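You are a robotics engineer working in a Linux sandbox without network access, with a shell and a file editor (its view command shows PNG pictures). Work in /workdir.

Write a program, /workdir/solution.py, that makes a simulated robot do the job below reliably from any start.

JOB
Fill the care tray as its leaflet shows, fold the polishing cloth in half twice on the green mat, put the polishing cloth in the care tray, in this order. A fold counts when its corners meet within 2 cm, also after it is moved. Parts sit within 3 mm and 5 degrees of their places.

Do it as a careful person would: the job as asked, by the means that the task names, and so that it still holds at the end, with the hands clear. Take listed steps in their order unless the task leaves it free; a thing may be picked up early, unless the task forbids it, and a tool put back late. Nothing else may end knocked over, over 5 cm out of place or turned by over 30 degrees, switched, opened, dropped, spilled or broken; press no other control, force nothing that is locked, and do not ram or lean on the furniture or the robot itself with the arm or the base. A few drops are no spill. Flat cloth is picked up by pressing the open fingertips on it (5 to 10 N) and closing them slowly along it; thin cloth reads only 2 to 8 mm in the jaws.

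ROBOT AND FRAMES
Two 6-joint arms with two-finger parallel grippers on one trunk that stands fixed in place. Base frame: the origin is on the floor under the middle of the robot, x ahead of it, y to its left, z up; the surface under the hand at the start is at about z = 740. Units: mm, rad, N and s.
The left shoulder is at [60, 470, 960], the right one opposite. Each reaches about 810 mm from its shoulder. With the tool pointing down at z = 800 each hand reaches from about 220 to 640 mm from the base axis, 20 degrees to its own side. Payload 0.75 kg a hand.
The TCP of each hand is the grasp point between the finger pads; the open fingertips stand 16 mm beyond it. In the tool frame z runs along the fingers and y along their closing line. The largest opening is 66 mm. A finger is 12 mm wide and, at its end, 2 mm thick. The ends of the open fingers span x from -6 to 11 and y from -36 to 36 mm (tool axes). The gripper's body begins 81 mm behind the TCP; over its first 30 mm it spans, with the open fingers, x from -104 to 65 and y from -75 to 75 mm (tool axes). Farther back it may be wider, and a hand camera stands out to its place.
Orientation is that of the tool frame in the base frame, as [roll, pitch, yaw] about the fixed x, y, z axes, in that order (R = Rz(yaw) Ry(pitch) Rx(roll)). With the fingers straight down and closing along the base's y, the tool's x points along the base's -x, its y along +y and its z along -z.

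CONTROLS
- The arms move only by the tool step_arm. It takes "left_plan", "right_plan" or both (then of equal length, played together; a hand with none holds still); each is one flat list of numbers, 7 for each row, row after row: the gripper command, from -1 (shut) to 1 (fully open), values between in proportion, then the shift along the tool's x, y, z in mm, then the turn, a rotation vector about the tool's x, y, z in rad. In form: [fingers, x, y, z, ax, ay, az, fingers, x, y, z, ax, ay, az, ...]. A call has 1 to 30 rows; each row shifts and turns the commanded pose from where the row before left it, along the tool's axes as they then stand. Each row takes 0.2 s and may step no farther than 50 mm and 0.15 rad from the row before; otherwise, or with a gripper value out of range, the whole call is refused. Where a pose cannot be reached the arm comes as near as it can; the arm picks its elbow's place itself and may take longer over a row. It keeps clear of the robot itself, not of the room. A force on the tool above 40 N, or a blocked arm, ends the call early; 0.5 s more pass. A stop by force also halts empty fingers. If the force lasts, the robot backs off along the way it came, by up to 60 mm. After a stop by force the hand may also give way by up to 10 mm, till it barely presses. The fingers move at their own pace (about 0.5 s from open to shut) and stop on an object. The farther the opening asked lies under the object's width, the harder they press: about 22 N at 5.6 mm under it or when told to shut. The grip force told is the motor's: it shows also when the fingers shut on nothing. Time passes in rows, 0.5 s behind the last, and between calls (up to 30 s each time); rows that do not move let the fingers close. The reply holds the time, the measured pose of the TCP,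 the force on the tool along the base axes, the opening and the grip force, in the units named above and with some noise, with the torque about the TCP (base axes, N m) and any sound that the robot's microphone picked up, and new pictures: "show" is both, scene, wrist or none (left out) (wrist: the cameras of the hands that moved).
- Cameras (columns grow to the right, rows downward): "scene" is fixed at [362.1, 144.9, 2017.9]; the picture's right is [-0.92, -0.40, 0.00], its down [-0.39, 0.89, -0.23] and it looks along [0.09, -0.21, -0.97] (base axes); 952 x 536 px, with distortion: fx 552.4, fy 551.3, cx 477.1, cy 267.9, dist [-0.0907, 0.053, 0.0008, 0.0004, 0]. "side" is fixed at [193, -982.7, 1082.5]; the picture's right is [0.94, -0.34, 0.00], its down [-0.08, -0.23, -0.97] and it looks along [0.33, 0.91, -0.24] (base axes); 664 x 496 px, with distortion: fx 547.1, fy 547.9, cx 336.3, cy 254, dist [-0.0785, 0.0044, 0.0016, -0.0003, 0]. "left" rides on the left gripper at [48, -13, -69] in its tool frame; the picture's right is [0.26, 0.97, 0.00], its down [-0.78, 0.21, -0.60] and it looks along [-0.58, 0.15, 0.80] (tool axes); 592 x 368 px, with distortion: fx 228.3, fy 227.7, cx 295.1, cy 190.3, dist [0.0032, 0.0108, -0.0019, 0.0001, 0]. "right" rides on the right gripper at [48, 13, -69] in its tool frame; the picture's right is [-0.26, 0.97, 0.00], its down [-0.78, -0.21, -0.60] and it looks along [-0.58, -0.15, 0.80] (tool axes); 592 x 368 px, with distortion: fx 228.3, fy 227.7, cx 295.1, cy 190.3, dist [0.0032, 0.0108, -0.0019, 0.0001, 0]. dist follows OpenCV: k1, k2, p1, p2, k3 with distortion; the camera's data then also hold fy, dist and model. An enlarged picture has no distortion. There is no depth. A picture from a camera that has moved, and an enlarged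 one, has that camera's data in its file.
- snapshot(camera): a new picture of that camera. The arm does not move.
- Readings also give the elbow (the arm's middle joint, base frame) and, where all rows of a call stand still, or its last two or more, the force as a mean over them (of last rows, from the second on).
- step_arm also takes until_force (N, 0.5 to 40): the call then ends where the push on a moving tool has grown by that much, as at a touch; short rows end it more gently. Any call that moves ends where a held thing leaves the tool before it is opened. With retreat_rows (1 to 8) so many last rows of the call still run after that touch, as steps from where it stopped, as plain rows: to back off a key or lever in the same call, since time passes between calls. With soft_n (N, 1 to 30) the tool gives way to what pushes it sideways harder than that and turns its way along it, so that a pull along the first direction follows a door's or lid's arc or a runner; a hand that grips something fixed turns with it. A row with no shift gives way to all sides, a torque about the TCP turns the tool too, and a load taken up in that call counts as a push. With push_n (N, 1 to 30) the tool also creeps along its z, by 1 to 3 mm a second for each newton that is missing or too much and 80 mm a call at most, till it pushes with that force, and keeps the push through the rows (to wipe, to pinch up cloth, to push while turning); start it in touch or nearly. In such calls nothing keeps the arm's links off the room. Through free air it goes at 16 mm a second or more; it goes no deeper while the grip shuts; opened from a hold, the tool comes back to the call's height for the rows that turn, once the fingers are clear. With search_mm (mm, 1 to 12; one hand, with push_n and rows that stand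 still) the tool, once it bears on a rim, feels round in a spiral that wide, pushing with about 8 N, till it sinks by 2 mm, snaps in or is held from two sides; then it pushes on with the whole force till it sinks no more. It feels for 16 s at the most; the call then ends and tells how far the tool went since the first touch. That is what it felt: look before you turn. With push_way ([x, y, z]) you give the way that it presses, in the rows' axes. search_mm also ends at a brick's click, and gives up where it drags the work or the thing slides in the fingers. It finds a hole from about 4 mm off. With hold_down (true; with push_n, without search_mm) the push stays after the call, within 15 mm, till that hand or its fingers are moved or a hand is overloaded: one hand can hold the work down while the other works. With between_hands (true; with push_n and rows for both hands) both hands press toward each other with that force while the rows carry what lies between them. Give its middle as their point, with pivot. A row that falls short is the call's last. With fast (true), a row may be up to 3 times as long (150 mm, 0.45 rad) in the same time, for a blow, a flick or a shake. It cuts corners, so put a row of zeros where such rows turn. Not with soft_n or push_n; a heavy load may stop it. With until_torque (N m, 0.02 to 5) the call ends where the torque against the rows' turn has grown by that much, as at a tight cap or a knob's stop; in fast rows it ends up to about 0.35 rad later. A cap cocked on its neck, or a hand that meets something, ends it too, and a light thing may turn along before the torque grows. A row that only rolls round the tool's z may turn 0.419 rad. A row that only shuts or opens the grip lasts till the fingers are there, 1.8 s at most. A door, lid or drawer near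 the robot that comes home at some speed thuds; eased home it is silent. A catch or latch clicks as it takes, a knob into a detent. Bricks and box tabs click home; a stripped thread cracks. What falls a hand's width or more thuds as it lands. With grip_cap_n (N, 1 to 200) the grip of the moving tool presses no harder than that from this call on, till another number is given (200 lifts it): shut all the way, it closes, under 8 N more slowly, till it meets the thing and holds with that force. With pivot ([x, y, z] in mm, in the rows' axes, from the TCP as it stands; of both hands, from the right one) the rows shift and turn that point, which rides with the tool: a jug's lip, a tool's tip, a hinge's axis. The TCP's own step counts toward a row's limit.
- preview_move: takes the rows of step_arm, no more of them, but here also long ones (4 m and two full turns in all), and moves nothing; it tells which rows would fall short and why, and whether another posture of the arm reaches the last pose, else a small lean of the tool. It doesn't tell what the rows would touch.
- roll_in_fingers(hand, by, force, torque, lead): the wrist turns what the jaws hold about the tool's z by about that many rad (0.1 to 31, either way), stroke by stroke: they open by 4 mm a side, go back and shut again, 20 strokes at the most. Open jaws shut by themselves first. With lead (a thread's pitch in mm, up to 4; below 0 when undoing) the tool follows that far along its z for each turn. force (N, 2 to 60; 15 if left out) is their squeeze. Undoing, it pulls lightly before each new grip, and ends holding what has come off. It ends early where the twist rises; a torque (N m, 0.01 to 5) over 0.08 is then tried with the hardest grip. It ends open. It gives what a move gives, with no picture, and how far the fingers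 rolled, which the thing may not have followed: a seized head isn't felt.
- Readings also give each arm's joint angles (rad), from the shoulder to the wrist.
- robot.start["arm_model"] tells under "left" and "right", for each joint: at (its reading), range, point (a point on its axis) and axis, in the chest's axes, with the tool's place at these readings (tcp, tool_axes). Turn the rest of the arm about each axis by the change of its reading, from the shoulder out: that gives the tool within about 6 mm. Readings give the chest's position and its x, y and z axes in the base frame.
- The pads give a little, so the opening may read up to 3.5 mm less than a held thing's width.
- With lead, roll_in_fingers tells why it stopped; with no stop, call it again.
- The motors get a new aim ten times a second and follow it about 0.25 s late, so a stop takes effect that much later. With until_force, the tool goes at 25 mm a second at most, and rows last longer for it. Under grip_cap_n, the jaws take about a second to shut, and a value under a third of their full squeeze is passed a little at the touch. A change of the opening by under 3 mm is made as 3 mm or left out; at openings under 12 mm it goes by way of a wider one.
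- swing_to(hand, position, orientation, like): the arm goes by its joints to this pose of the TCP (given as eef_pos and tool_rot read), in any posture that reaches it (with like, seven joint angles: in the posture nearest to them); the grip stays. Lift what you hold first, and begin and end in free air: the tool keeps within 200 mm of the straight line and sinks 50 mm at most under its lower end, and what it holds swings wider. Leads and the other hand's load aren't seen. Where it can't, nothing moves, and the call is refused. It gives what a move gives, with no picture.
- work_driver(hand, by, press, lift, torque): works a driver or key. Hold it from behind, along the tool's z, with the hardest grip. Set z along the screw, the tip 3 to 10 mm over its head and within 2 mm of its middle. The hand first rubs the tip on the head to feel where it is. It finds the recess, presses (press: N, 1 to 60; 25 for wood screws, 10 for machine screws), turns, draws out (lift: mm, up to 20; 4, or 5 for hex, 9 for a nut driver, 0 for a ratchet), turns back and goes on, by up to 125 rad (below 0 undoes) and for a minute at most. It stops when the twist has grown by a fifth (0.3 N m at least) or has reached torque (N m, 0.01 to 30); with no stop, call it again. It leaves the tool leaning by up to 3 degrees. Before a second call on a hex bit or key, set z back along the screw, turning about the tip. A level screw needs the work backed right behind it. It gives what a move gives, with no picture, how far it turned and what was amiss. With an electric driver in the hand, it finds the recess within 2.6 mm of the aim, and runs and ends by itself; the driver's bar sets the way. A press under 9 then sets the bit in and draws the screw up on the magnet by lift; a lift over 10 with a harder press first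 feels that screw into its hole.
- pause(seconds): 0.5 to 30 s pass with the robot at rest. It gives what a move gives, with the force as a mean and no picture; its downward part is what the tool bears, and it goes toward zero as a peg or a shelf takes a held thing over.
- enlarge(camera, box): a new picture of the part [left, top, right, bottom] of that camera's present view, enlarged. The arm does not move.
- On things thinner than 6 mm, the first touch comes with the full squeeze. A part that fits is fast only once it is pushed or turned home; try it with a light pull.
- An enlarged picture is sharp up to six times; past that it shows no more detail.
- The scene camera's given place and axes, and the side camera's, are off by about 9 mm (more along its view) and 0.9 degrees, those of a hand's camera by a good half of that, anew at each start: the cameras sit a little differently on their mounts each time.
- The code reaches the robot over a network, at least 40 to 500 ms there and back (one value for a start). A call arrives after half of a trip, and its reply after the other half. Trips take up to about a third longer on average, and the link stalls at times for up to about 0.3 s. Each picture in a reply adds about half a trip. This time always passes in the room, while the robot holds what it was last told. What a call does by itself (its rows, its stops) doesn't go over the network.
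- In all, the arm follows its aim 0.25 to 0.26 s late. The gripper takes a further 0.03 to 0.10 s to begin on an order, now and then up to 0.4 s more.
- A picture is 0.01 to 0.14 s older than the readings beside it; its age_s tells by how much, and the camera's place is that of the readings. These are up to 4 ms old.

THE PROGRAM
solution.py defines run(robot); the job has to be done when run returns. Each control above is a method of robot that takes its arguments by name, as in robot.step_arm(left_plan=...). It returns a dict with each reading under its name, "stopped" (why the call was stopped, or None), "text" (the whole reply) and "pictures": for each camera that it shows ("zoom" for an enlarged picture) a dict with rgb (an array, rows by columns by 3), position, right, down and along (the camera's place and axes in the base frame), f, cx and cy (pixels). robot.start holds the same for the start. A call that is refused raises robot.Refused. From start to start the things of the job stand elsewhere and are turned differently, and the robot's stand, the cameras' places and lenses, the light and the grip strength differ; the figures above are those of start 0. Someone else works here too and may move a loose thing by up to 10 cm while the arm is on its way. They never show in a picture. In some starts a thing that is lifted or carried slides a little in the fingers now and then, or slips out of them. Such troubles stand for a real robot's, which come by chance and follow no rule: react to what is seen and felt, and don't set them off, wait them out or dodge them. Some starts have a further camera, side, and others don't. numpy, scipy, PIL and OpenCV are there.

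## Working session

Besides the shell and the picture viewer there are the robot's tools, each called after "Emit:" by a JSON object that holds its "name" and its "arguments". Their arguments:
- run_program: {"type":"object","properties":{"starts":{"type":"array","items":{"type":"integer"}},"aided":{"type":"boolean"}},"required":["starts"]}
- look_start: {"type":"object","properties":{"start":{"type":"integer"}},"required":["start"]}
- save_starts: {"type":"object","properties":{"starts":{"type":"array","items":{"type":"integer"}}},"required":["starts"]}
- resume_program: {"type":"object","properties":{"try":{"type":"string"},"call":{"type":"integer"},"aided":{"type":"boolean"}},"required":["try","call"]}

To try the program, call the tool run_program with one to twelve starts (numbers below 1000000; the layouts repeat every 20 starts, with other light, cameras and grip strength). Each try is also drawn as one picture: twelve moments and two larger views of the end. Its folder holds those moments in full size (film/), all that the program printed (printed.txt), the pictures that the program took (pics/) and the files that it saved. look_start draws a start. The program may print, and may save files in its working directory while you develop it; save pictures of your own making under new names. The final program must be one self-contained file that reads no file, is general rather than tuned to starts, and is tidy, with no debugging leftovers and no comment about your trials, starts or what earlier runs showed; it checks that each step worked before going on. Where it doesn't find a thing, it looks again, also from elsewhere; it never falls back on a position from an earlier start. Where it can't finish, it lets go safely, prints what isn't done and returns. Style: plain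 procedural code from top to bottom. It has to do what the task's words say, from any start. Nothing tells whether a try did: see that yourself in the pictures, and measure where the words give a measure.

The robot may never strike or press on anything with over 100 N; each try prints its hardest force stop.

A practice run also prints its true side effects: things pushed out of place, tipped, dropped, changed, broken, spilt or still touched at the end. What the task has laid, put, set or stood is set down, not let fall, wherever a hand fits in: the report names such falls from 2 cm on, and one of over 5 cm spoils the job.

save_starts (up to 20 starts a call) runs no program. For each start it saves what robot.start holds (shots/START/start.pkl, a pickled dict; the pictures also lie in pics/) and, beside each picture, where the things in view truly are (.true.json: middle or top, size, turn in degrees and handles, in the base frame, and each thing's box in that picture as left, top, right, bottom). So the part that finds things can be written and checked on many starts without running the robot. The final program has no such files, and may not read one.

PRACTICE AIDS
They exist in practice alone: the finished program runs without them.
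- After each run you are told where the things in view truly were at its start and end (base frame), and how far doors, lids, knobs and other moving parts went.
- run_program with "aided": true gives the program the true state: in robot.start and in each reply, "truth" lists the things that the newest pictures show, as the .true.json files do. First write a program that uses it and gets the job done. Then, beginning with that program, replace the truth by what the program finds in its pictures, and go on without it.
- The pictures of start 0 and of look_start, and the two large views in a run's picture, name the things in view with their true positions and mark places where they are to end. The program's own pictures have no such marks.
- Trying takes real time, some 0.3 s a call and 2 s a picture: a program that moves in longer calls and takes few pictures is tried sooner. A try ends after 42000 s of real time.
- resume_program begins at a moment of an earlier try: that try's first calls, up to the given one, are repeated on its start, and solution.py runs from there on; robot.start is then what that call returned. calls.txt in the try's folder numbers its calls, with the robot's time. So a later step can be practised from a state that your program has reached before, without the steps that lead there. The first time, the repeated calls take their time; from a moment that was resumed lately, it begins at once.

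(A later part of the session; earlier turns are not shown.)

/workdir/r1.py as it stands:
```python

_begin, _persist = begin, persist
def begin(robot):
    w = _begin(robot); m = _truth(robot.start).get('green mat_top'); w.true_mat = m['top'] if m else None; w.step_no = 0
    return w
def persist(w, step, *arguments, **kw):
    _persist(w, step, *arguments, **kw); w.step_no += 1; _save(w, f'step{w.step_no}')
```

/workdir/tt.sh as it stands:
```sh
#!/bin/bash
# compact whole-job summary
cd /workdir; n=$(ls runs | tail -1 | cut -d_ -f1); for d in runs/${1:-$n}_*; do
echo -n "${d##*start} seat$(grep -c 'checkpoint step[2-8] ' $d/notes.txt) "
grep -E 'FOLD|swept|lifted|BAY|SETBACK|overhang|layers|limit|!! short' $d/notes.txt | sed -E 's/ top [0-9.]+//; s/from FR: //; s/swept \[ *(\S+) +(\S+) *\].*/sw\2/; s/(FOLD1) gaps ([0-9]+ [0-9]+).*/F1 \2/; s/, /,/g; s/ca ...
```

Emit:
{"name": "run_program", "arguments": {"starts": [412,413,414,415,416,417,418,419,420,421,425,430], "aided": true}}

```text
start 412: the program ran to its end; ended at 671 s after 337 calls; force stops 0; side effects: none; picture: runs/098_start412/film.png
truly, at the start (base frame, mm): polish tin middle [421.0, 244.0, 758.0], turned 155.0 degrees; oil bottle middle [331.0, 229.0, 784.0], turned -67.0 degrees; wax brush middle [479.0, 377.0, 781.0], turned -111.0 degrees; beech touch up pen middle [500.0, 220.0, 792.0], turned -90.0 degrees; white touch up pen middle [500.0, 300.0, 792.0], turned -90.0 degrees; beech filler stick middle [665.0, 277.0, 770.0], turned -81.0 degrees; white filler stick middle [698.0, 192.0, 770.0], turned -148.0 degrees; polishing cloth middle [475.0, -19.0, 744.0], its own corners [[323.0, 108.0, 743.0], [340.0, -169.0, 743.0], [626.0, -137.0, 743.0], [611.0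, 118.0, 743.0]], 94% lying open; green mat top [470.0, -15.0, 742.0], turned -90.0 degrees; care tray top [526.0, -320.0, 744.0], turned -90.0 degrees; care tray middle [470.0, -320.0, 755.0], turned -90.0 degrees; small drawer box middle [570.0, 580.0, 762.0], turned -90.0 degrees
truly, at the end (base frame, mm): polish tin middle [349.0, -254.0, 764.0], turned 118.0 degrees; oil bottle middle [396.0, -299.0, 790.0], turned -148.0 degrees; wax brush middle [334.0, -316.0, 787.0], turned 173.0 degrees; beech touch up pen middle [400.0, -356.0, 794.0], turned -129.0 degrees; white touch up pen middle [400.0, -401.0, 794.0], turned -138.0 degrees; beech filler stick middle [345.0, -356.0, 776.0], turned -89.0 degrees; white filler stick middle [346.0, -400.0, 776.0], turned 90.0 degrees; polishing cloth middle [530.0, -334.0, 748.0], its own corners [[590.0, -401.0, 751.0], [591.0, -407.0, 746.0], [589.0, -410.0, 747.0], [586.0, -410.0, 750.0]], 26% lying open; green mat top [470.0, -15.0, 742.0], turned -90.0 degrees; care tray top [526.0, -320.0, 744.0], turned -90.0 degrees; riser side middle [365.0, -630.0, 780.0], turned 90.0 degrees; riser divider middle [435.0, -630.0, 780.0], turned 90.0 degrees; riser side middle [505.0, -630.0, 780.0], turned 90.0 degrees; care tray middle [470.0, -320.0, 755.0], turned -90.0 degrees; small drawer box middle [570.0, 580.0, 762.0], turned -90.0 degrees
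The parts and the folded cloth are in the tray.
cpu 32.3

start 413: the program ran to its end; ended at 928 s after 406 calls; force stops 0; side effects: none; picture: runs/098_start413/film.png
truly, at the start (base frame, mm): polish tin middle [644.0, 268.0, 758.0], turned -165.0 degrees; oil bottle middle [691.0, 182.0, 784.0], turned -3.0 degrees; wax brush middle [467.0, 283.0, 781.0], turned -112.0 degrees; beech touch up pen middle [550.0, 220.0, 792.0], turned -90.0 degrees; white touch up pen middle [550.0, 300.0, 792.0], turned -90.0 degrees; beech filler stick middle [400.0, 352.0, 770.0], turned -49.0 degrees; white filler stick middle [613.0, 350.0, 770.0], turned -53.0 degrees; polishing cloth middle [528.0, -30.0, 744.0], its own corners [[375.0, 96.0, 743.0], [394.0, -181.0, 743.0], [679.0, -148.0, 743.0], [664.0, 108.0, 743.0]], 94% lying open; green mat top [520.0, -15.0, 742.0], turned -90.0 degrees; care tray top [576.0, -320.0, 744.0], turned -90.0 degrees; care tray middle [520.0, -320.0, 755.0], turned -90.0 degrees
truly, at the end (base frame, mm): polish tin middle [397.0, -255.0, 764.0], turned -147.0 degrees; oil bottle middle [445.0, -300.0, 790.0], turned -13.0 degrees; wax brush middle [381.0, -317.0, 787.0], turned 177.0 degrees; beech touch up pen middle [449.0, -356.0, 794.0], turned -135.0 degrees; white touch up pen middle [449.0, -402.0, 794.0], turned -147.0 degrees; beech filler stick middle [393.0, -357.0, 776.0], turned -89.0 degrees; white filler stick middle [394.0, -400.0, 776.0], turned -90.0 degrees; polishing cloth middle [572.0, -335.0, 750.0], its own corners [[642.0, -395.0, 753.0], [620.0, -409.0, 745.0], [632.0, -408.0, 745.0], [635.0, -408.0, 752.0]], 26% lying open; green mat top [520.0, -15.0, 742.0], turned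 -90.0 degrees; care tray top [574.0, -320.0, 744.0], turned -90.0 degrees; riser side middle [415.0, -630.0, 780.0], turned 90.0 degrees; riser divider middle [485.0, -630.0, 780.0], turned 90.0 degrees; riser side middle [555.0, -630.0, 780.0], turned 90.0 degrees; care tray middle [518.0, -321.0, 755.0], turned -90.0 degrees; small drawer box middle [620.0, 580.0, 762.0], turned -90.0 degrees
Trying again: the polish tin slipped out of the right hand.
The parts and the folded cloth are in the tray.
cpu 36.2

start 414: the program ran to its end; ended at 747 s after 374 calls; force stops 0; side effects: none; picture: runs/098_start414/film.png
truly, at the start (base frame, mm): polish tin middle [573.0, 430.0, 758.0], turned -13.0 degrees; oil bottle middle [645.0, 304.0, 784.0], turned -62.0 degrees; wax brush middle [319.0, 343.0, 781.0], turned 25.0 degrees; beech touch up pen middle [500.0, 270.0, 792.0], turned -90.0 degrees; white touch up pen middle [500.0, 350.0, 792.0], turned -90.0 degrees; beech filler stick middle [429.0, 344.0, 770.0], turned -62.0 degrees; white filler stick middle [434.0, 264.0, 770.0], turned -61.0 degrees; polishing cloth middle [485.0, 64.0, 744.0], its own corners [[332.0, 191.0, 743.0], [351.0, -87.0, 743.0], [636.0, -53.0, 743.0], [621.0, 202.0, 743.0]], 94% lying open; green mat top [470.0, 35.0, 742.0], turned -90.0 degrees; care tray top [526.0, -270.0, 744.0], turned -90.0 degrees; care tray middle [470.0, -270.0, 755.0], turned -90.0 degrees
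truly, at the end (base frame, mm): polish tin middle [348.0, -203.0, 764.0], turned -80.0 degrees; oil bottle middle [397.0, -249.0, 790.0], turned -131.0 degrees; wax brush middle [333.0, -264.0, 787.0], turned -29.0 degrees; beech touch up pen middle [401.0, -305.0, 794.0], turned -131.0 degrees; white touch up pen middle [400.0, -350.0, 794.0], turned -128.0 degrees; beech filler stick middle [346.0, -305.0, 776.0], turned -89.0 degrees; white filler stick middle [346.0, -349.0, 776.0], turned -91.0 degrees; polishing cloth middle [526.0, -280.0, 749.0], its own corners [[601.0, -341.0, 753.0], [579.0, -349.0, 745.0], [587.0, -350.0, 747.0], [589.0, -359.0, 749.0]], 28% lying open; green mat top [470.0, 35.0, 742.0], turned -90.0 degrees; care tray top [527.0, -270.0, 744.0], turned -90.0 degrees; riser side middle [365.0, -580.0, 780.0], turned 90.0 degrees; riser divider middle [435.0, -580.0, 780.0], turned 90.0 degrees; riser side middle [505.0, -580.0, 780.0], turned 90.0 degrees; small drawer box middle [570.0, 630.0, 762.0], turned -90.0 degrees; care tray middle [471.0, -270.0, 755.0], turned -90.0 degrees
The parts and the folded cloth are in the tray.
cpu 33.3

start 415: the program ran to its end; ended at 789 s after 332 calls; force stops 0; side effects: none; picture: runs/098_start415/film.png
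truly, at the start (base frame, mm): polish tin middle [390.0, 294.0, 758.0], turned 108.0 degrees; oil bottle middle [647.0, 421.0, 784.0], turned -108.0 degrees; wax brush middle [400.0, 411.0, 781.0], turned 1.0 degrees; beech touch up pen middle [550.0, 270.0, 792.0], turned -90.0 degrees; white touch up pen middle [550.0, 350.0, 792.0], turned -90.0 degrees; beech filler stick middle [559.0, 443.0, 770.0], turned -35.0 degrees; white filler stick middle [465.0, 431.0, 770.0], turned -3.0 degrees; polishing cloth middle [518.0, 74.0, 744.0], its own corners [[364.0, 198.0, 743.0], [387.0, -79.0, 743.0], [671.0, -41.0, 743.0], [651.0, 214.0, 743.0]], 94% lying open; green mat top [520.0, 35.0, 742.0], turned -90.0 degrees; care tray top [576.0, -270.0, 744.0], turned -90.0 degrees; care tray middle [520.0, -270.0, 755.0], turned -90.0 degrees
truly, at the end (base frame, mm): polish tin middle [399.0, -203.0, 764.0], turned 87.0 degrees; oil bottle middle [447.0, -249.0, 790.0], turned 168.0 degrees; wax brush middle [382.0, -265.0, 787.0], turned -68.0 degrees; beech touch up pen middle [451.0, -305.0, 794.0], turned -131.0 degrees; white touch up pen middle [451.0, -349.0, 794.0], turned -156.0 degrees; beech filler stick middle [395.0, -306.0, 776.0], turned -90.0 degrees; white filler stick middle [396.0, -350.0, 776.0], turned -91.0 degrees; polishing cloth middle [580.0, -279.0, 748.0], its own corners [[645.0, -344.0, 751.0], [642.0, -348.0, 745.0], [644.0, -352.0, 747.0], [643.0, -348.0, 749.0]], 26% lying open; green mat top [520.0, 35.0, 742.0], turned -90.0 degrees; care tray top [577.0, -270.0, 744.0], turned -90.0 degrees; riser side middle [415.0, -580.0, 780.0], turned 90.0 degrees; riser divider middle [485.0, -580.0, 780.0], turned 90.0 degrees; riser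 side middle [555.0, -580.0, 780.0], turned 90.0 degrees; small drawer box middle [620.0, 630.0, 762.0], turned -90.0 degrees
The parts and the folded cloth are in the tray.
cpu 29.1

start 416: the program ran to its end; ended at 693 s after 342 calls; force stops 0; side effects: none; picture: runs/098_start416/film.png
truly, at the start (base frame, mm): polish tin middle [367.0, 372.0, 758.0], turned 59.0 degrees; oil bottle middle [636.0, 325.0, 784.0], turned 17.0 degrees; wax brush middle [593.0, 218.0, 781.0], turned -108.0 degrees; beech touch up pen middle [500.0, 220.0, 792.0], turned -90.0 degrees; white touch up pen middle [500.0, 300.0, 792.0], turned -90.0 degrees; beech filler stick middle [320.0, 290.0, 770.0], turned 153.0 degrees; white filler stick middle [435.0, 239.0, 770.0], turned 122.0 degrees; polishing cloth middle [474.0, -17.0, 744.0], its own corners [[310.0, 94.0, 743.0], [356.0, -180.0, 743.0], [636.0, -119.0, 743.0], [595.0, 133.0, 743.0]], 94% lying open; green mat top [470.0, -15.0, 742.0], turned -90.0 degrees; care tray top [526.0, -320.0, 744.0], turned -90.0 degrees; care tray middle [470.0, -320.0, 755.0], turned -90.0 degrees
truly, at the end (base frame, mm): polish tin middle [346.0, -255.0, 764.0], turned -6.0 degrees; oil bottle middle [394.0, -300.0, 790.0], turned -58.0 degrees; wax brush middle [331.0, -316.0, 787.0], turned -177.0 degrees; beech touch up pen middle [399.0, -356.0, 794.0], turned -128.0 degrees; white touch up pen middle [399.0, -401.0, 794.0], turned -156.0 degrees; beech filler stick middle [343.0, -357.0, 776.0], turned 91.0 degrees; white filler stick middle [344.0, -401.0, 776.0], turned 89.0 degrees; polishing cloth middle [526.0, -334.0, 748.0], its own corners [[597.0, -395.0, 752.0], [591.0, -399.0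, 745.0], [591.0, -404.0, 747.0], [596.0, -400.0, 749.0]], 26% lying open; green mat top [470.0, -15.0, 742.0], turned -90.0 degrees; care tray top [525.0, -321.0, 744.0], turned -90.0 degrees; riser side middle [365.0, -630.0, 780.0], turned 90.0 degrees; riser divider middle [435.0, -630.0, 780.0], turned 90.0 degrees; riser side middle [505.0, -630.0, 780.0], turned 90.0 degrees; care tray middle [469.0, -321.0, 755.0], turned -90.0 degrees; small drawer box middle [570.0, 580.0, 762.0], turned -90.0 degrees
The parts and the folded cloth are in the tray.
cpu 29.5

start 417: the program ran to its end; ended at 784 s after 337 calls; force stops 0; side effects: none; picture: runs/098_start417/film.png
truly, at the start (base frame, mm): polish tin middle [586.0, 193.0, 758.0], turned 14.0 degrees; oil bottle middle [493.0, 372.0, 784.0], turned 22.0 degrees; wax brush middle [314.0, 228.0, 781.0], turned 89.0 degrees; beech touch up pen middle [500.0, 220.0, 792.0], turned -90.0 degrees; white touch up pen middle [500.0, 300.0, 792.0], turned -90.0 degrees; beech filler stick middle [328.0, 274.0, 770.0], turned 31.0 degrees; white filler stick middle [617.0, 317.0, 770.0], turned -164.0 degrees; polishing cloth middle [460.0, -15.0, 744.0], its own corners [[307.0, 110.0, 743.0], [327.0, -166.0, 743.0], [612.0, -131.0, 743.0], [595.0, 123.0, 743.0]], 94% lying open; green mat top [470.0, -15.0, 742.0], turned -90.0 degrees; care tray top [526.0, -320.0, 744.0], turned -90.0 degrees; care tray middle [470.0, -320.0, 755.0], turned -90.0 degrees; small drawer box middle [570.0, 580.0, 762.0], turned -90.0 degrees
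truly, at the end (base frame, mm): polish tin middle [348.0, -255.0, 764.0], turned 4.0 degrees; oil bottle middle [397.0, -301.0, 790.0], turned -59.0 degrees; wax brush middle [332.0, -317.0, 787.0], turned 63.0 degrees; beech touch up pen middle [400.0, -356.0, 794.0], turned -108.0 degrees; white touch up pen middle [400.0, -400.0, 794.0], turned -119.0 degrees; beech filler stick middle [345.0, -356.0, 776.0], turned 91.0 degrees; white filler stick middle [346.0, -400.0, 776.0], turned 90.0 degrees; polishing cloth middle [525.0, -335.0, 748.0], its own corners [[591.0, -398.0, 751.0], [592.0, -400.0, 745.0], [592.0, -404.0, 747.0], [593.0, -403.0, 750.0]], 26% lying open; green mat top [470.0, -15.0, 742.0], turned -90.0 degrees; care tray top [526.0, -320.0, 744.0], turned -90.0 degrees; riser side middle [365.0, -630.0, 780.0], turned 90.0 degrees; riser divider middle [435.0, -630.0, 780.0], turned 90.0 degrees; riser side middle [505.0, -630.0, 780.0], turned 90.0 degrees; care tray middle [470.0, -320.0, 755.0], turned -90.0 degrees; small drawer box middle [570.0, 580.0, 762.0], turned -90.0 degrees
The parts and the folded cloth are in the tray.
cpu 32.1

start 418: the program ran to its end; ended at 666 s after 349 calls; force stops 0; side effects: none; picture: runs/098_start418/film.png
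truly, at the start (base frame, mm): polish tin middle [388.0, 251.0, 758.0], turned -76.0 degrees; oil bottle middle [571.0, 280.0, 784.0], turned 42.0 degrees; wax brush middle [352.0, 336.0, 781.0], turned -122.0 degrees; beech touch up pen middle [500.0, 220.0, 792.0], turned -90.0 degrees; white touch up pen middle [500.0, 300.0, 792.0], turned -90.0 degrees; beech filler stick middle [466.0, 256.0, 770.0], turned 161.0 degrees; white filler stick middle [566.0, 382.0, 770.0], turned -94.0 degrees; polishing cloth middle [467.0, 8.0, 744.0], its own corners [[305.0, 122.0, 743.0], [346.0, -153.0, 743.0], [627.0, -97.0, 743.0], [591.0, 156.0, 743.0]], 94% lying open; green mat top [470.0, -15.0, 742.0], turned -90.0 degrees; care tray top [526.0, -320.0, 744.0], turned -90.0 degrees; care tray middle [470.0, -320.0, 755.0], turned -90.0 degrees
truly, at the end (base frame, mm): polish tin middle [346.0, -254.0, 764.0], turned -108.0 degrees; oil bottle middle [395.0, -300.0, 790.0], turned 35.0 degrees; wax brush middle [331.0, -315.0, 787.0], turned 162.0 degrees; beech touch up pen middle [398.0, -356.0, 794.0], turned -130.0 degrees; white touch up pen middle [398.0, -399.0, 794.0], turned -114.0 degrees; beech filler stick middle [344.0, -356.0, 776.0], turned 91.0 degrees; white filler stick middle [344.0, -400.0, 776.0], turned -90.0 degrees; polishing cloth middle [525.0, -343.0, 748.0], its own corners [[593.0, -404.0, 753.0], [595.0, -413.0, 745.0], [594.0, -413.0, 747.0], [592.0, -410.0, 751.0]], 26% lying open; green mat top [470.0, -15.0, 742.0], turned -90.0 degrees; care tray top [525.0, -320.0, 744.0], turned -90.0 degrees; riser side middle [365.0, -630.0, 780.0], turned 90.0 degrees; riser divider middle [435.0, -630.0, 780.0], turned 90.0 degrees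; riser side middle [505.0, -630.0, 780.0], turned 90.0 degrees; small drawer box middle [570.0, 580.0, 762.0], turned -90.0 degrees; care tray middle [469.0, -320.0, 755.0], turned -90.0 degrees
The parts and the folded cloth are in the tray.
cpu 33.4

start 419: the program ran to its end; ended at 732 s after 339 calls; force stops 0; side effects: none; picture: runs/098_start419/film.png
truly, at the start (base frame, mm): polish tin middle [301.0, 336.0, 758.0], turned -161.0 degrees; oil bottle middle [398.0, 210.0, 784.0], turned 29.0 degrees; wax brush middle [608.0, 234.0, 781.0], turned -42.0 degrees; beech touch up pen middle [500.0, 220.0, 792.0], turned -90.0 degrees; white touch up pen middle [500.0, 300.0, 792.0], turned -90.0 degrees; beech filler stick middle [388.0, 344.0, 770.0], turned -55.0 degrees; white filler stick middle [283.0, 258.0, 770.0], turned 85.0 degrees; polishing cloth middle [479.0, -24.0, 744.0], its own corners [[330.0, 107.0, 743.0], [341.0, -171.0, 743.0], [627.0, -146.0, 743.0], [619.0, 110.0, 743.0]], 95% lying open; green mat top [470.0, -15.0, 742.0], turned -90.0 degrees; care tray top [526.0, -320.0, 744.0], turned -90.0 degrees; care tray middle [470.0, -320.0, 755.0], turned -90.0 degrees
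truly, at the end (base frame, mm): polish tin middle [348.0, -253.0, 764.0], turned -173.0 degrees; oil bottle middle [395.0, -299.0, 790.0], turned -30.0 degrees; wax brush middle [332.0, -317.0, 787.0], turned -118.0 degrees; beech touch up pen middle [400.0, -355.0, 794.0], turned -138.0 degrees; white touch up pen middle [399.0, -400.0, 794.0], turned -152.0 degrees; beech filler stick middle [345.0, -355.0, 776.0], turned -90.0 degrees; white filler stick middle [345.0, -400.0, 776.0], turned 89.0 degrees; polishing cloth middle [524.0, -337.0, 749.0], its own corners [[595.0, -396.0, 751.0], [591.0, -405.0, 745.0], [593.0, -405.0, 747.0], [591.0, -403.0, 750.0]], 26% lying open; green mat top [470.0, -15.0, 742.0], turned -90.0 degrees; care tray top [526.0, -320.0, 744.0], turned -90.0 degrees; riser side middle [365.0, -630.0, 780.0], turned 90.0 degrees; riser divider middle [435.0, -630.0, 780.0], turned 90.0 degrees; riser side middle [505.0, -630.0, 780.0], turned 90.0 degrees; care tray middle [470.0, -320.0, 755.0], turned -90.0 degrees; small drawer box middle [570.0, 580.0, 762.0], turned -90.0 degrees
The parts and the folded cloth are in the tray.
cpu 32.5

start 420: the program ran to its end; ended at 693 s after 347 calls; force stops 0; side effects: none; picture: runs/098_start420/film.png
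truly, at the start (base frame, mm): polish tin middle [408.0, 77.0, 759.0], turned 51.0 degrees; oil bottle middle [417.0, 250.0, 784.0], turned 156.0 degrees; wax brush middle [477.0, 109.0, 781.0], turned 90.0 degrees; beech touch up pen middle [550.0, 120.0, 792.0], turned -90.0 degrees; white touch up pen middle [550.0, 200.0, 792.0], turned -90.0 degrees; beech filler stick middle [453.0, 163.0, 770.0], turned -42.0 degrees; white filler stick middle [630.0, 123.0, 770.0], turned 21.0 degrees; polishing cloth middle [532.0, -113.0, 744.0], its own corners [[380.0, 14.0, 743.0], [397.0, -263.0, 743.0], [683.0, -231.0, 743.0], [668.0, 24.0, 743.0]], 94% lying open; green mat top [520.0, -115.0, 742.0], turned -90.0 degrees; care tray top [576.0, -420.0, 744.0], turned -90.0 degrees; care tray middle [520.0, -420.0, 755.0], turned -90.0 degrees; small drawer box middle [620.0, 480.0, 762.0], turned -90.0 degrees
truly, at the end (base frame, mm): polish tin middle [395.0, -354.0, 764.0], turned 31.0 degrees; oil bottle middle [444.0, -400.0, 790.0], turned 110.0 degrees; wax brush middle [379.0, -417.0, 787.0], turned 38.0 degrees; beech touch up pen middle [447.0, -455.0, 794.0], turned -133.0 degrees; white touch up pen middle [447.0, -499.0, 794.0], turned -118.0 degrees; beech filler stick middle [392.0, -456.0, 776.0], turned -87.0 degrees; white filler stick middle [393.0, -500.0, 776.0], turned -90.0 degrees; polishing cloth middle [574.0, -429.0, 748.0], its own corners [[634.0, -496.0, 752.0], [631.0, -506.0, 745.0], [630.0, -508.0, 746.0], [636.0, -501.0, 751.0]], 27% lying open; green mat top [520.0, -115.0, 742.0], turned -90.0 degrees; care tray top [574.0, -420.0, 744.0], turned -90.0 degrees; riser side middle [415.0, -730.0, 780.0], turned 90.0 degrees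; riser divider middle [485.0, -730.0, 780.0], turned 90.0 degrees; care tray middle [518.0, -420.0, 755.0], turned -90.0 degrees; riser side middle [555.0, -730.0, 780.0], turned 90.0 degrees
The parts and the folded cloth are in the tray.
cpu 33.2

start 421: the program ran to its end; ended at 694 s after 345 calls; force stops 0; side effects: none; picture: runs/098_start421/film.png
truly, at the start (base frame, mm): polish tin middle [390.0, 226.0, 758.0], turned -56.0 degrees; oil bottle middle [627.0, 172.0, 784.0], turned 140.0 degrees; wax brush middle [643.0, 236.0, 781.0], turned -105.0 degrees; beech touch up pen middle [500.0, 170.0, 792.0], turned -90.0 degrees; white touch up pen middle [500.0, 250.0, 792.0], turned -90.0 degrees; beech filler stick middle [301.0, 187.0, 770.0], turned 121.0 degrees; white filler stick middle [412.0, 150.0, 770.0], turned -106.0 degrees; polishing cloth middle [482.0, -29.0, 744.0], its own corners [[330.0, 98.0, 743.0], [348.0, -179.0, 743.0], [633.0, -147.0, 743.0], [618.0, 108.0, 743.0]], 94% lying open; green mat top [470.0, -65.0, 742.0], turned -90.0 degrees; care tray top [526.0, -370.0, 744.0], turned -90.0 degrees
truly, at the end (base frame, mm): polish tin middle [347.0, -305.0, 764.0], turned -76.0 degrees; oil bottle middle [395.0, -350.0, 790.0], turned 66.0 degrees; wax brush middle [331.0, -367.0, 787.0], turned 146.0 degrees; beech touch up pen middle [399.0, -406.0, 794.0], turned -125.0 degrees; white touch up pen middle [399.0, -451.0, 794.0], turned -133.0 degrees; beech filler stick middle [344.0, -407.0, 776.0], turned 89.0 degrees; white filler stick middle [344.0, -450.0, 776.0], turned -90.0 degrees; polishing cloth middle [518.0, -372.0, 748.0], its own corners [[594.0, -439.0, 751.0], [584.0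, -430.0, 745.0], [584.0, -431.0, 747.0], [591.0, -444.0, 748.0]], 27% lying open; green mat top [470.0, -65.0, 742.0], turned -90.0 degrees; care tray top [525.0, -370.0, 744.0], turned -90.0 degrees; riser side middle [365.0, -680.0, 780.0], turned 90.0 degrees; riser divider middle [435.0, -680.0, 780.0], turned 90.0 degrees; riser side middle [505.0, -680.0, 780.0], turned 90.0 degrees; care tray middle [469.0, -370.0, 755.0], turned -90.0 degrees; small drawer box middle [570.0, 530.0, 762.0], turned -90.0 degrees
The parts and the folded cloth are in the tray.
cpu 34.9

start 425: the program ran to its end; ended at 775 s after 375 calls; force stops 0; side effects: none; picture: runs/098_start425/film.png
truly, at the start (base frame, mm): polish tin middle [612.0, 318.0, 758.0], turned -7.0 degrees; oil bottle middle [294.0, 393.0, 784.0], turned -30.0 degrees; wax brush middle [376.0, 255.0, 781.0], turned -67.0 degrees; beech touch up pen middle [450.0, 220.0, 792.0], turned -90.0 degrees; white touch up pen middle [450.0, 300.0, 792.0], turned -90.0 degrees; beech filler stick middle [528.0, 281.0, 770.0], turned -44.0 degrees; white filler stick middle [427.0, 367.0, 770.0], turned -178.0 degrees; polishing cloth middle [425.0, -5.0, 744.0], its own corners [[283.0, 133.0, 743.0], [280.0, -144.0, 743.0], [566.0, -134.0, 743.0], [571.0, 122.0, 743.0]], 93% lying open; green mat top [420.0, -15.0, 742.0], turned -90.0 degrees; care tray top [476.0, -320.0, 744.0], turned -90.0 degrees; care tray middle [420.0, -320.0, 755.0], turned -90.0 degrees; small drawer box middle [520.0, 580.0, 762.0], turned -90.0 degrees
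truly, at the end (base frame, mm): polish tin middle [296.0, -253.0, 764.0], turned -61.0 degrees; oil bottle middle [344.0, -299.0, 790.0], turned -71.0 degrees; wax brush middle [281.0, -316.0, 787.0], turned -146.0 degrees; beech touch up pen middle [349.0, -356.0, 794.0], turned -140.0 degrees; white touch up pen middle [348.0, -401.0, 794.0], turned -111.0 degrees; beech filler stick middle [293.0, -357.0, 776.0], turned -90.0 degrees; white filler stick middle [293.0, -400.0, 776.0], turned 89.0 degrees; polishing cloth middle [477.0, -336.0, 749.0], its own corners [[548.0, -399.0, 751.0], [545.0, -396.0, 745.0], [540.0, -408.0, 747.0], [545.0, -404.0, 749.0]], 26% lying open; green mat top [420.0, -15.0, 742.0], turned -90.0 degrees; care tray top [474.0, -320.0, 744.0], turned -90.0 degrees; riser side middle [315.0, -630.0, 780.0], turned 90.0 degrees; riser divider middle [385.0, -630.0, 780.0], turned 90.0 degrees; riser side middle [455.0, -630.0, 780.0], turned 90.0 degrees; small drawer box middle [520.0, 580.0, 762.0], turned -90.0 degrees; care tray middle [418.0, -320.0, 755.0], turned -90.0 degrees; riser back middle [615.0, -710.0, 780.0], turned -90.0 degrees
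Trying again: the wax brush had come out of its hole.
The parts and the folded cloth are in the tray.
cpu 37.0

start 430: the program ran to its end; ended at 804 s after 360 calls; force stops 0; side effects: none; picture: runs/098_start430/film.png
truly, at the start (base frame, mm): polish tin middle [328.0, 380.0, 758.0], turned -175.0 degrees; oil bottle middle [584.0, 407.0, 784.0], turned 143.0 degrees; wax brush middle [694.0, 265.0, 781.0], turned 14.0 degrees; beech touch up pen middle [500.0, 270.0, 792.0], turned -90.0 degrees; white touch up pen middle [500.0, 350.0, 792.0], turned -90.0 degrees; beech filler stick middle [383.0, 291.0, 770.0], turned -90.0 degrees; white filler stick middle [324.0, 458.0, 770.0], turned 32.0 degrees; polishing cloth middle [482.0, 60.0, 744.0], its own corners [[338.0, 196.0, 743.0], [339.0, -82.0, 743.0], [625.0, -67.0, 743.0], [626.0, 188.0, 743.0]], 95% lying open; green mat top [470.0, 35.0, 742.0], turned -90.0 degrees; care tray top [526.0, -270.0, 744.0], turned -90.0 degrees; care tray middle [470.0, -270.0, 755.0], turned -90.0 degrees; small drawer box middle [570.0, 630.0, 762.0], turned -90.0 degrees
truly, at the end (base frame, mm): polish tin middle [347.0, -205.0, 764.0], turned 150.0 degrees; oil bottle middle [394.0, -250.0, 790.0], turned 34.0 degrees; wax brush middle [332.0, -266.0, 787.0], turned -86.0 degrees; beech touch up pen middle [399.0, -306.0, 794.0], turned -132.0 degrees; white touch up pen middle [399.0, -351.0, 794.0], turned -132.0 degrees; beech filler stick middle [344.0, -306.0, 776.0], turned -90.0 degrees; white filler stick middle [344.0, -349.0, 776.0], turned -90.0 degrees; polishing cloth middle [526.0, -286.0, 748.0], its own corners [[586.0, -354.0, 752.0], [588.0, -358.0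, 745.0], [589.0, -361.0, 747.0], [584.0, -358.0, 750.0]], 26% lying open; green mat top [470.0, 35.0, 742.0], turned -90.0 degrees; care tray top [525.0, -271.0, 744.0], turned -90.0 degrees; riser side middle [365.0, -580.0, 780.0], turned 90.0 degrees; riser divider middle [435.0, -580.0, 780.0], turned 90.0 degrees; riser side middle [505.0, -580.0, 780.0], turned 90.0 degrees; small drawer box middle [570.0, 630.0, 762.0], turned -90.0 degrees; care tray middle [469.0, -271.0, 755.0], turned -90.0 degrees
The parts and the folded cloth are in the tray.
cpu 31.2
```

```bash
cd /workdir; ./tt.sh 098; wc -l s[0-8]_*.py r1.py devhook.py
```

```text
412 seat7  SHORT SHORT SHORT F1 3 2 sw30.7 l4.8 33 F1 6 4 F2 13 [-1,-3,-2] [-4,8,5] [-6,-3,2] sh[ 0. -5.] ap 11.9 | oh -3.0 sw38.4 l4.0 33 BAY 10 [2,3,-1] [1,9,4] [-3,0,3] 
413 seat7 !polish tin slipped out of the right hand 72 F1 2 3 sw29.9 l2.6 30 F1 20 16 F2 32 [-8,-14,-1] [-20,15,4] [-11,-2,6] sh[ 12. -22.] ap 36.0 F2 sq1 20 [-13,-7,-1] [-10,11,6] [-7,-4,6] sh[ 1. -11.] ap 21.1 F2 sq2 21 [-12,-5,-1] [-6,9,13] [-7,-4,6] sh[ 0. -9.] ap 19.0 | oh -3.0 sw34.8 l6.3 15 BAY 27 [-12,-1,0] [10,13,8] [3,0,7] 
414 seat7 F1 2 2 sw29.8 l2.7 26 F1 12 13 F2 42 [-6,-12,-1] [2,28,7] [-5,4,10] sh[ 0. -25.] ap 41.6 F2 sq1 17 [-9,-3,-2] [1,8,7] [-3,-9,8] sh[ 0. -7.] ap 15.6 | oh -2.9 sw38.3 l3.9 26 BAY 25 [-8,1,-2] [14,9,6] [2,-9,2] 
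415 seat7 F1 2 4 sw28.7 l5.3 23 F1 2 2 F2 13 [1,1,-2] [-3,9,8] [-4,5,3] sh[ 0. -7.] ap 10.7 | oh -2.0 sw36.6 l4.3 23 BAY 9 [-2,4,-2] [1,8,4] [-1,4,2] 
416 seat7 F1 2 3 sw31.7 l6.1 18 F1 2 2 F2 16 [-1,-1,-2] [-3,10,9] [-1,5,4] sh[ 0. -5.] ap 12.5 | oh -1.8 sw35.4 l3.8 30 BAY 12 [0,5,-2] [6,9,5] [5,4,2] 
417 seat7 F1 4 2 sw30. l4.8 28 F1 3 2 F2 14 [1,0,-2] [-6,8,7] [-3,4,4] sh[ 0. -6.] ap 11.0 | oh -1.8 sw39.7 l3.7 28 BAY 7 [0,4,-2] [-1,6,4] [1,1,3] 
418 seat7  SHORT SHORT SHORT F1 2 4 sw29.8 l4.4 33 F1 2 4 F2 14 [-1,-2,-2] [-7,5,9] [-5,-1,5] sh[ 0. -5.] ap 10.9 | oh -1.6 sw38.5 l7.2 16 BAY 12 [1,0,-2] [-1,9,6] [-2,3,4] 
419 seat7 F1 2 2 sw31.1 l5.1 33 F1 2 2 F2 12 [-1,-1,-2] [-3,7,7] [-3,2,3] sh[ 0. -5.] ap 9.0 | oh -1.0 sw36.5 l5.9 23 BAY 12 [-2,0,-2] [2,9,4] [-2,2,3] 
420 seat7 F1 3 2 sw30. l4.2 33 F2 16 [0,0,-2] [-3,10,10] [0,5,7] sh[ 0. -8.] ap 12.5 | oh -1.7 sw40.2 l4.0 33 BAY 14 [1,2,-1] [4,12,6] [6,7,5] 
421 seat7 F1 2 2 sw28. l7.0 11 F1 2 2 F2 17 [-1,-2,-2] [2,12,8] [2,9,4] sh[ 0. -12.] ap 15.1 F2 sq1 11 [-1,0,-2] [1,0,9] [3,-1,6] sh[0 0] ap 5.3 | oh -1.9 sw34.8 l3.6 21 BAY 16 [0,1,-2] [10,-8,4] [7,-13,1] 
425 seat7 !wax brush had come out of its hole 292 F1 2 2 sw30.9 l6.2 14 F1 3 2 F2 9 [1,-1,-2] [2,5,5] [1,0,2] sh[ 0. -2.] ap 5.6 | oh -2.0 sw34.5 l4.8 22 BAY 13 [5,12,-2] [8,9,4] [5,4,2] 
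430 seat7 F1 2 3 sw31.7 l4.8 33 F1 2 4 F2 14 [0,-2,-2] [-6,8,6] [-6,5,4] sh[ 0. -8.] ap 11.8 | oh -1.8 sw40.3 l3.7 12 BAY 9 [-1,3,-2] [-3,7,5] [-5,3,3] 
   148 s0_head.py
   219 s1_arm.py
   291 s2_eye.py
   150 s3_survey.py
   214 s4_parts_eye.py
   496 s5_parts.py
   445 s6_cloth.py
    44 s7_run.py
     7 r1.py
   126 devhook.py
  2140 total
```

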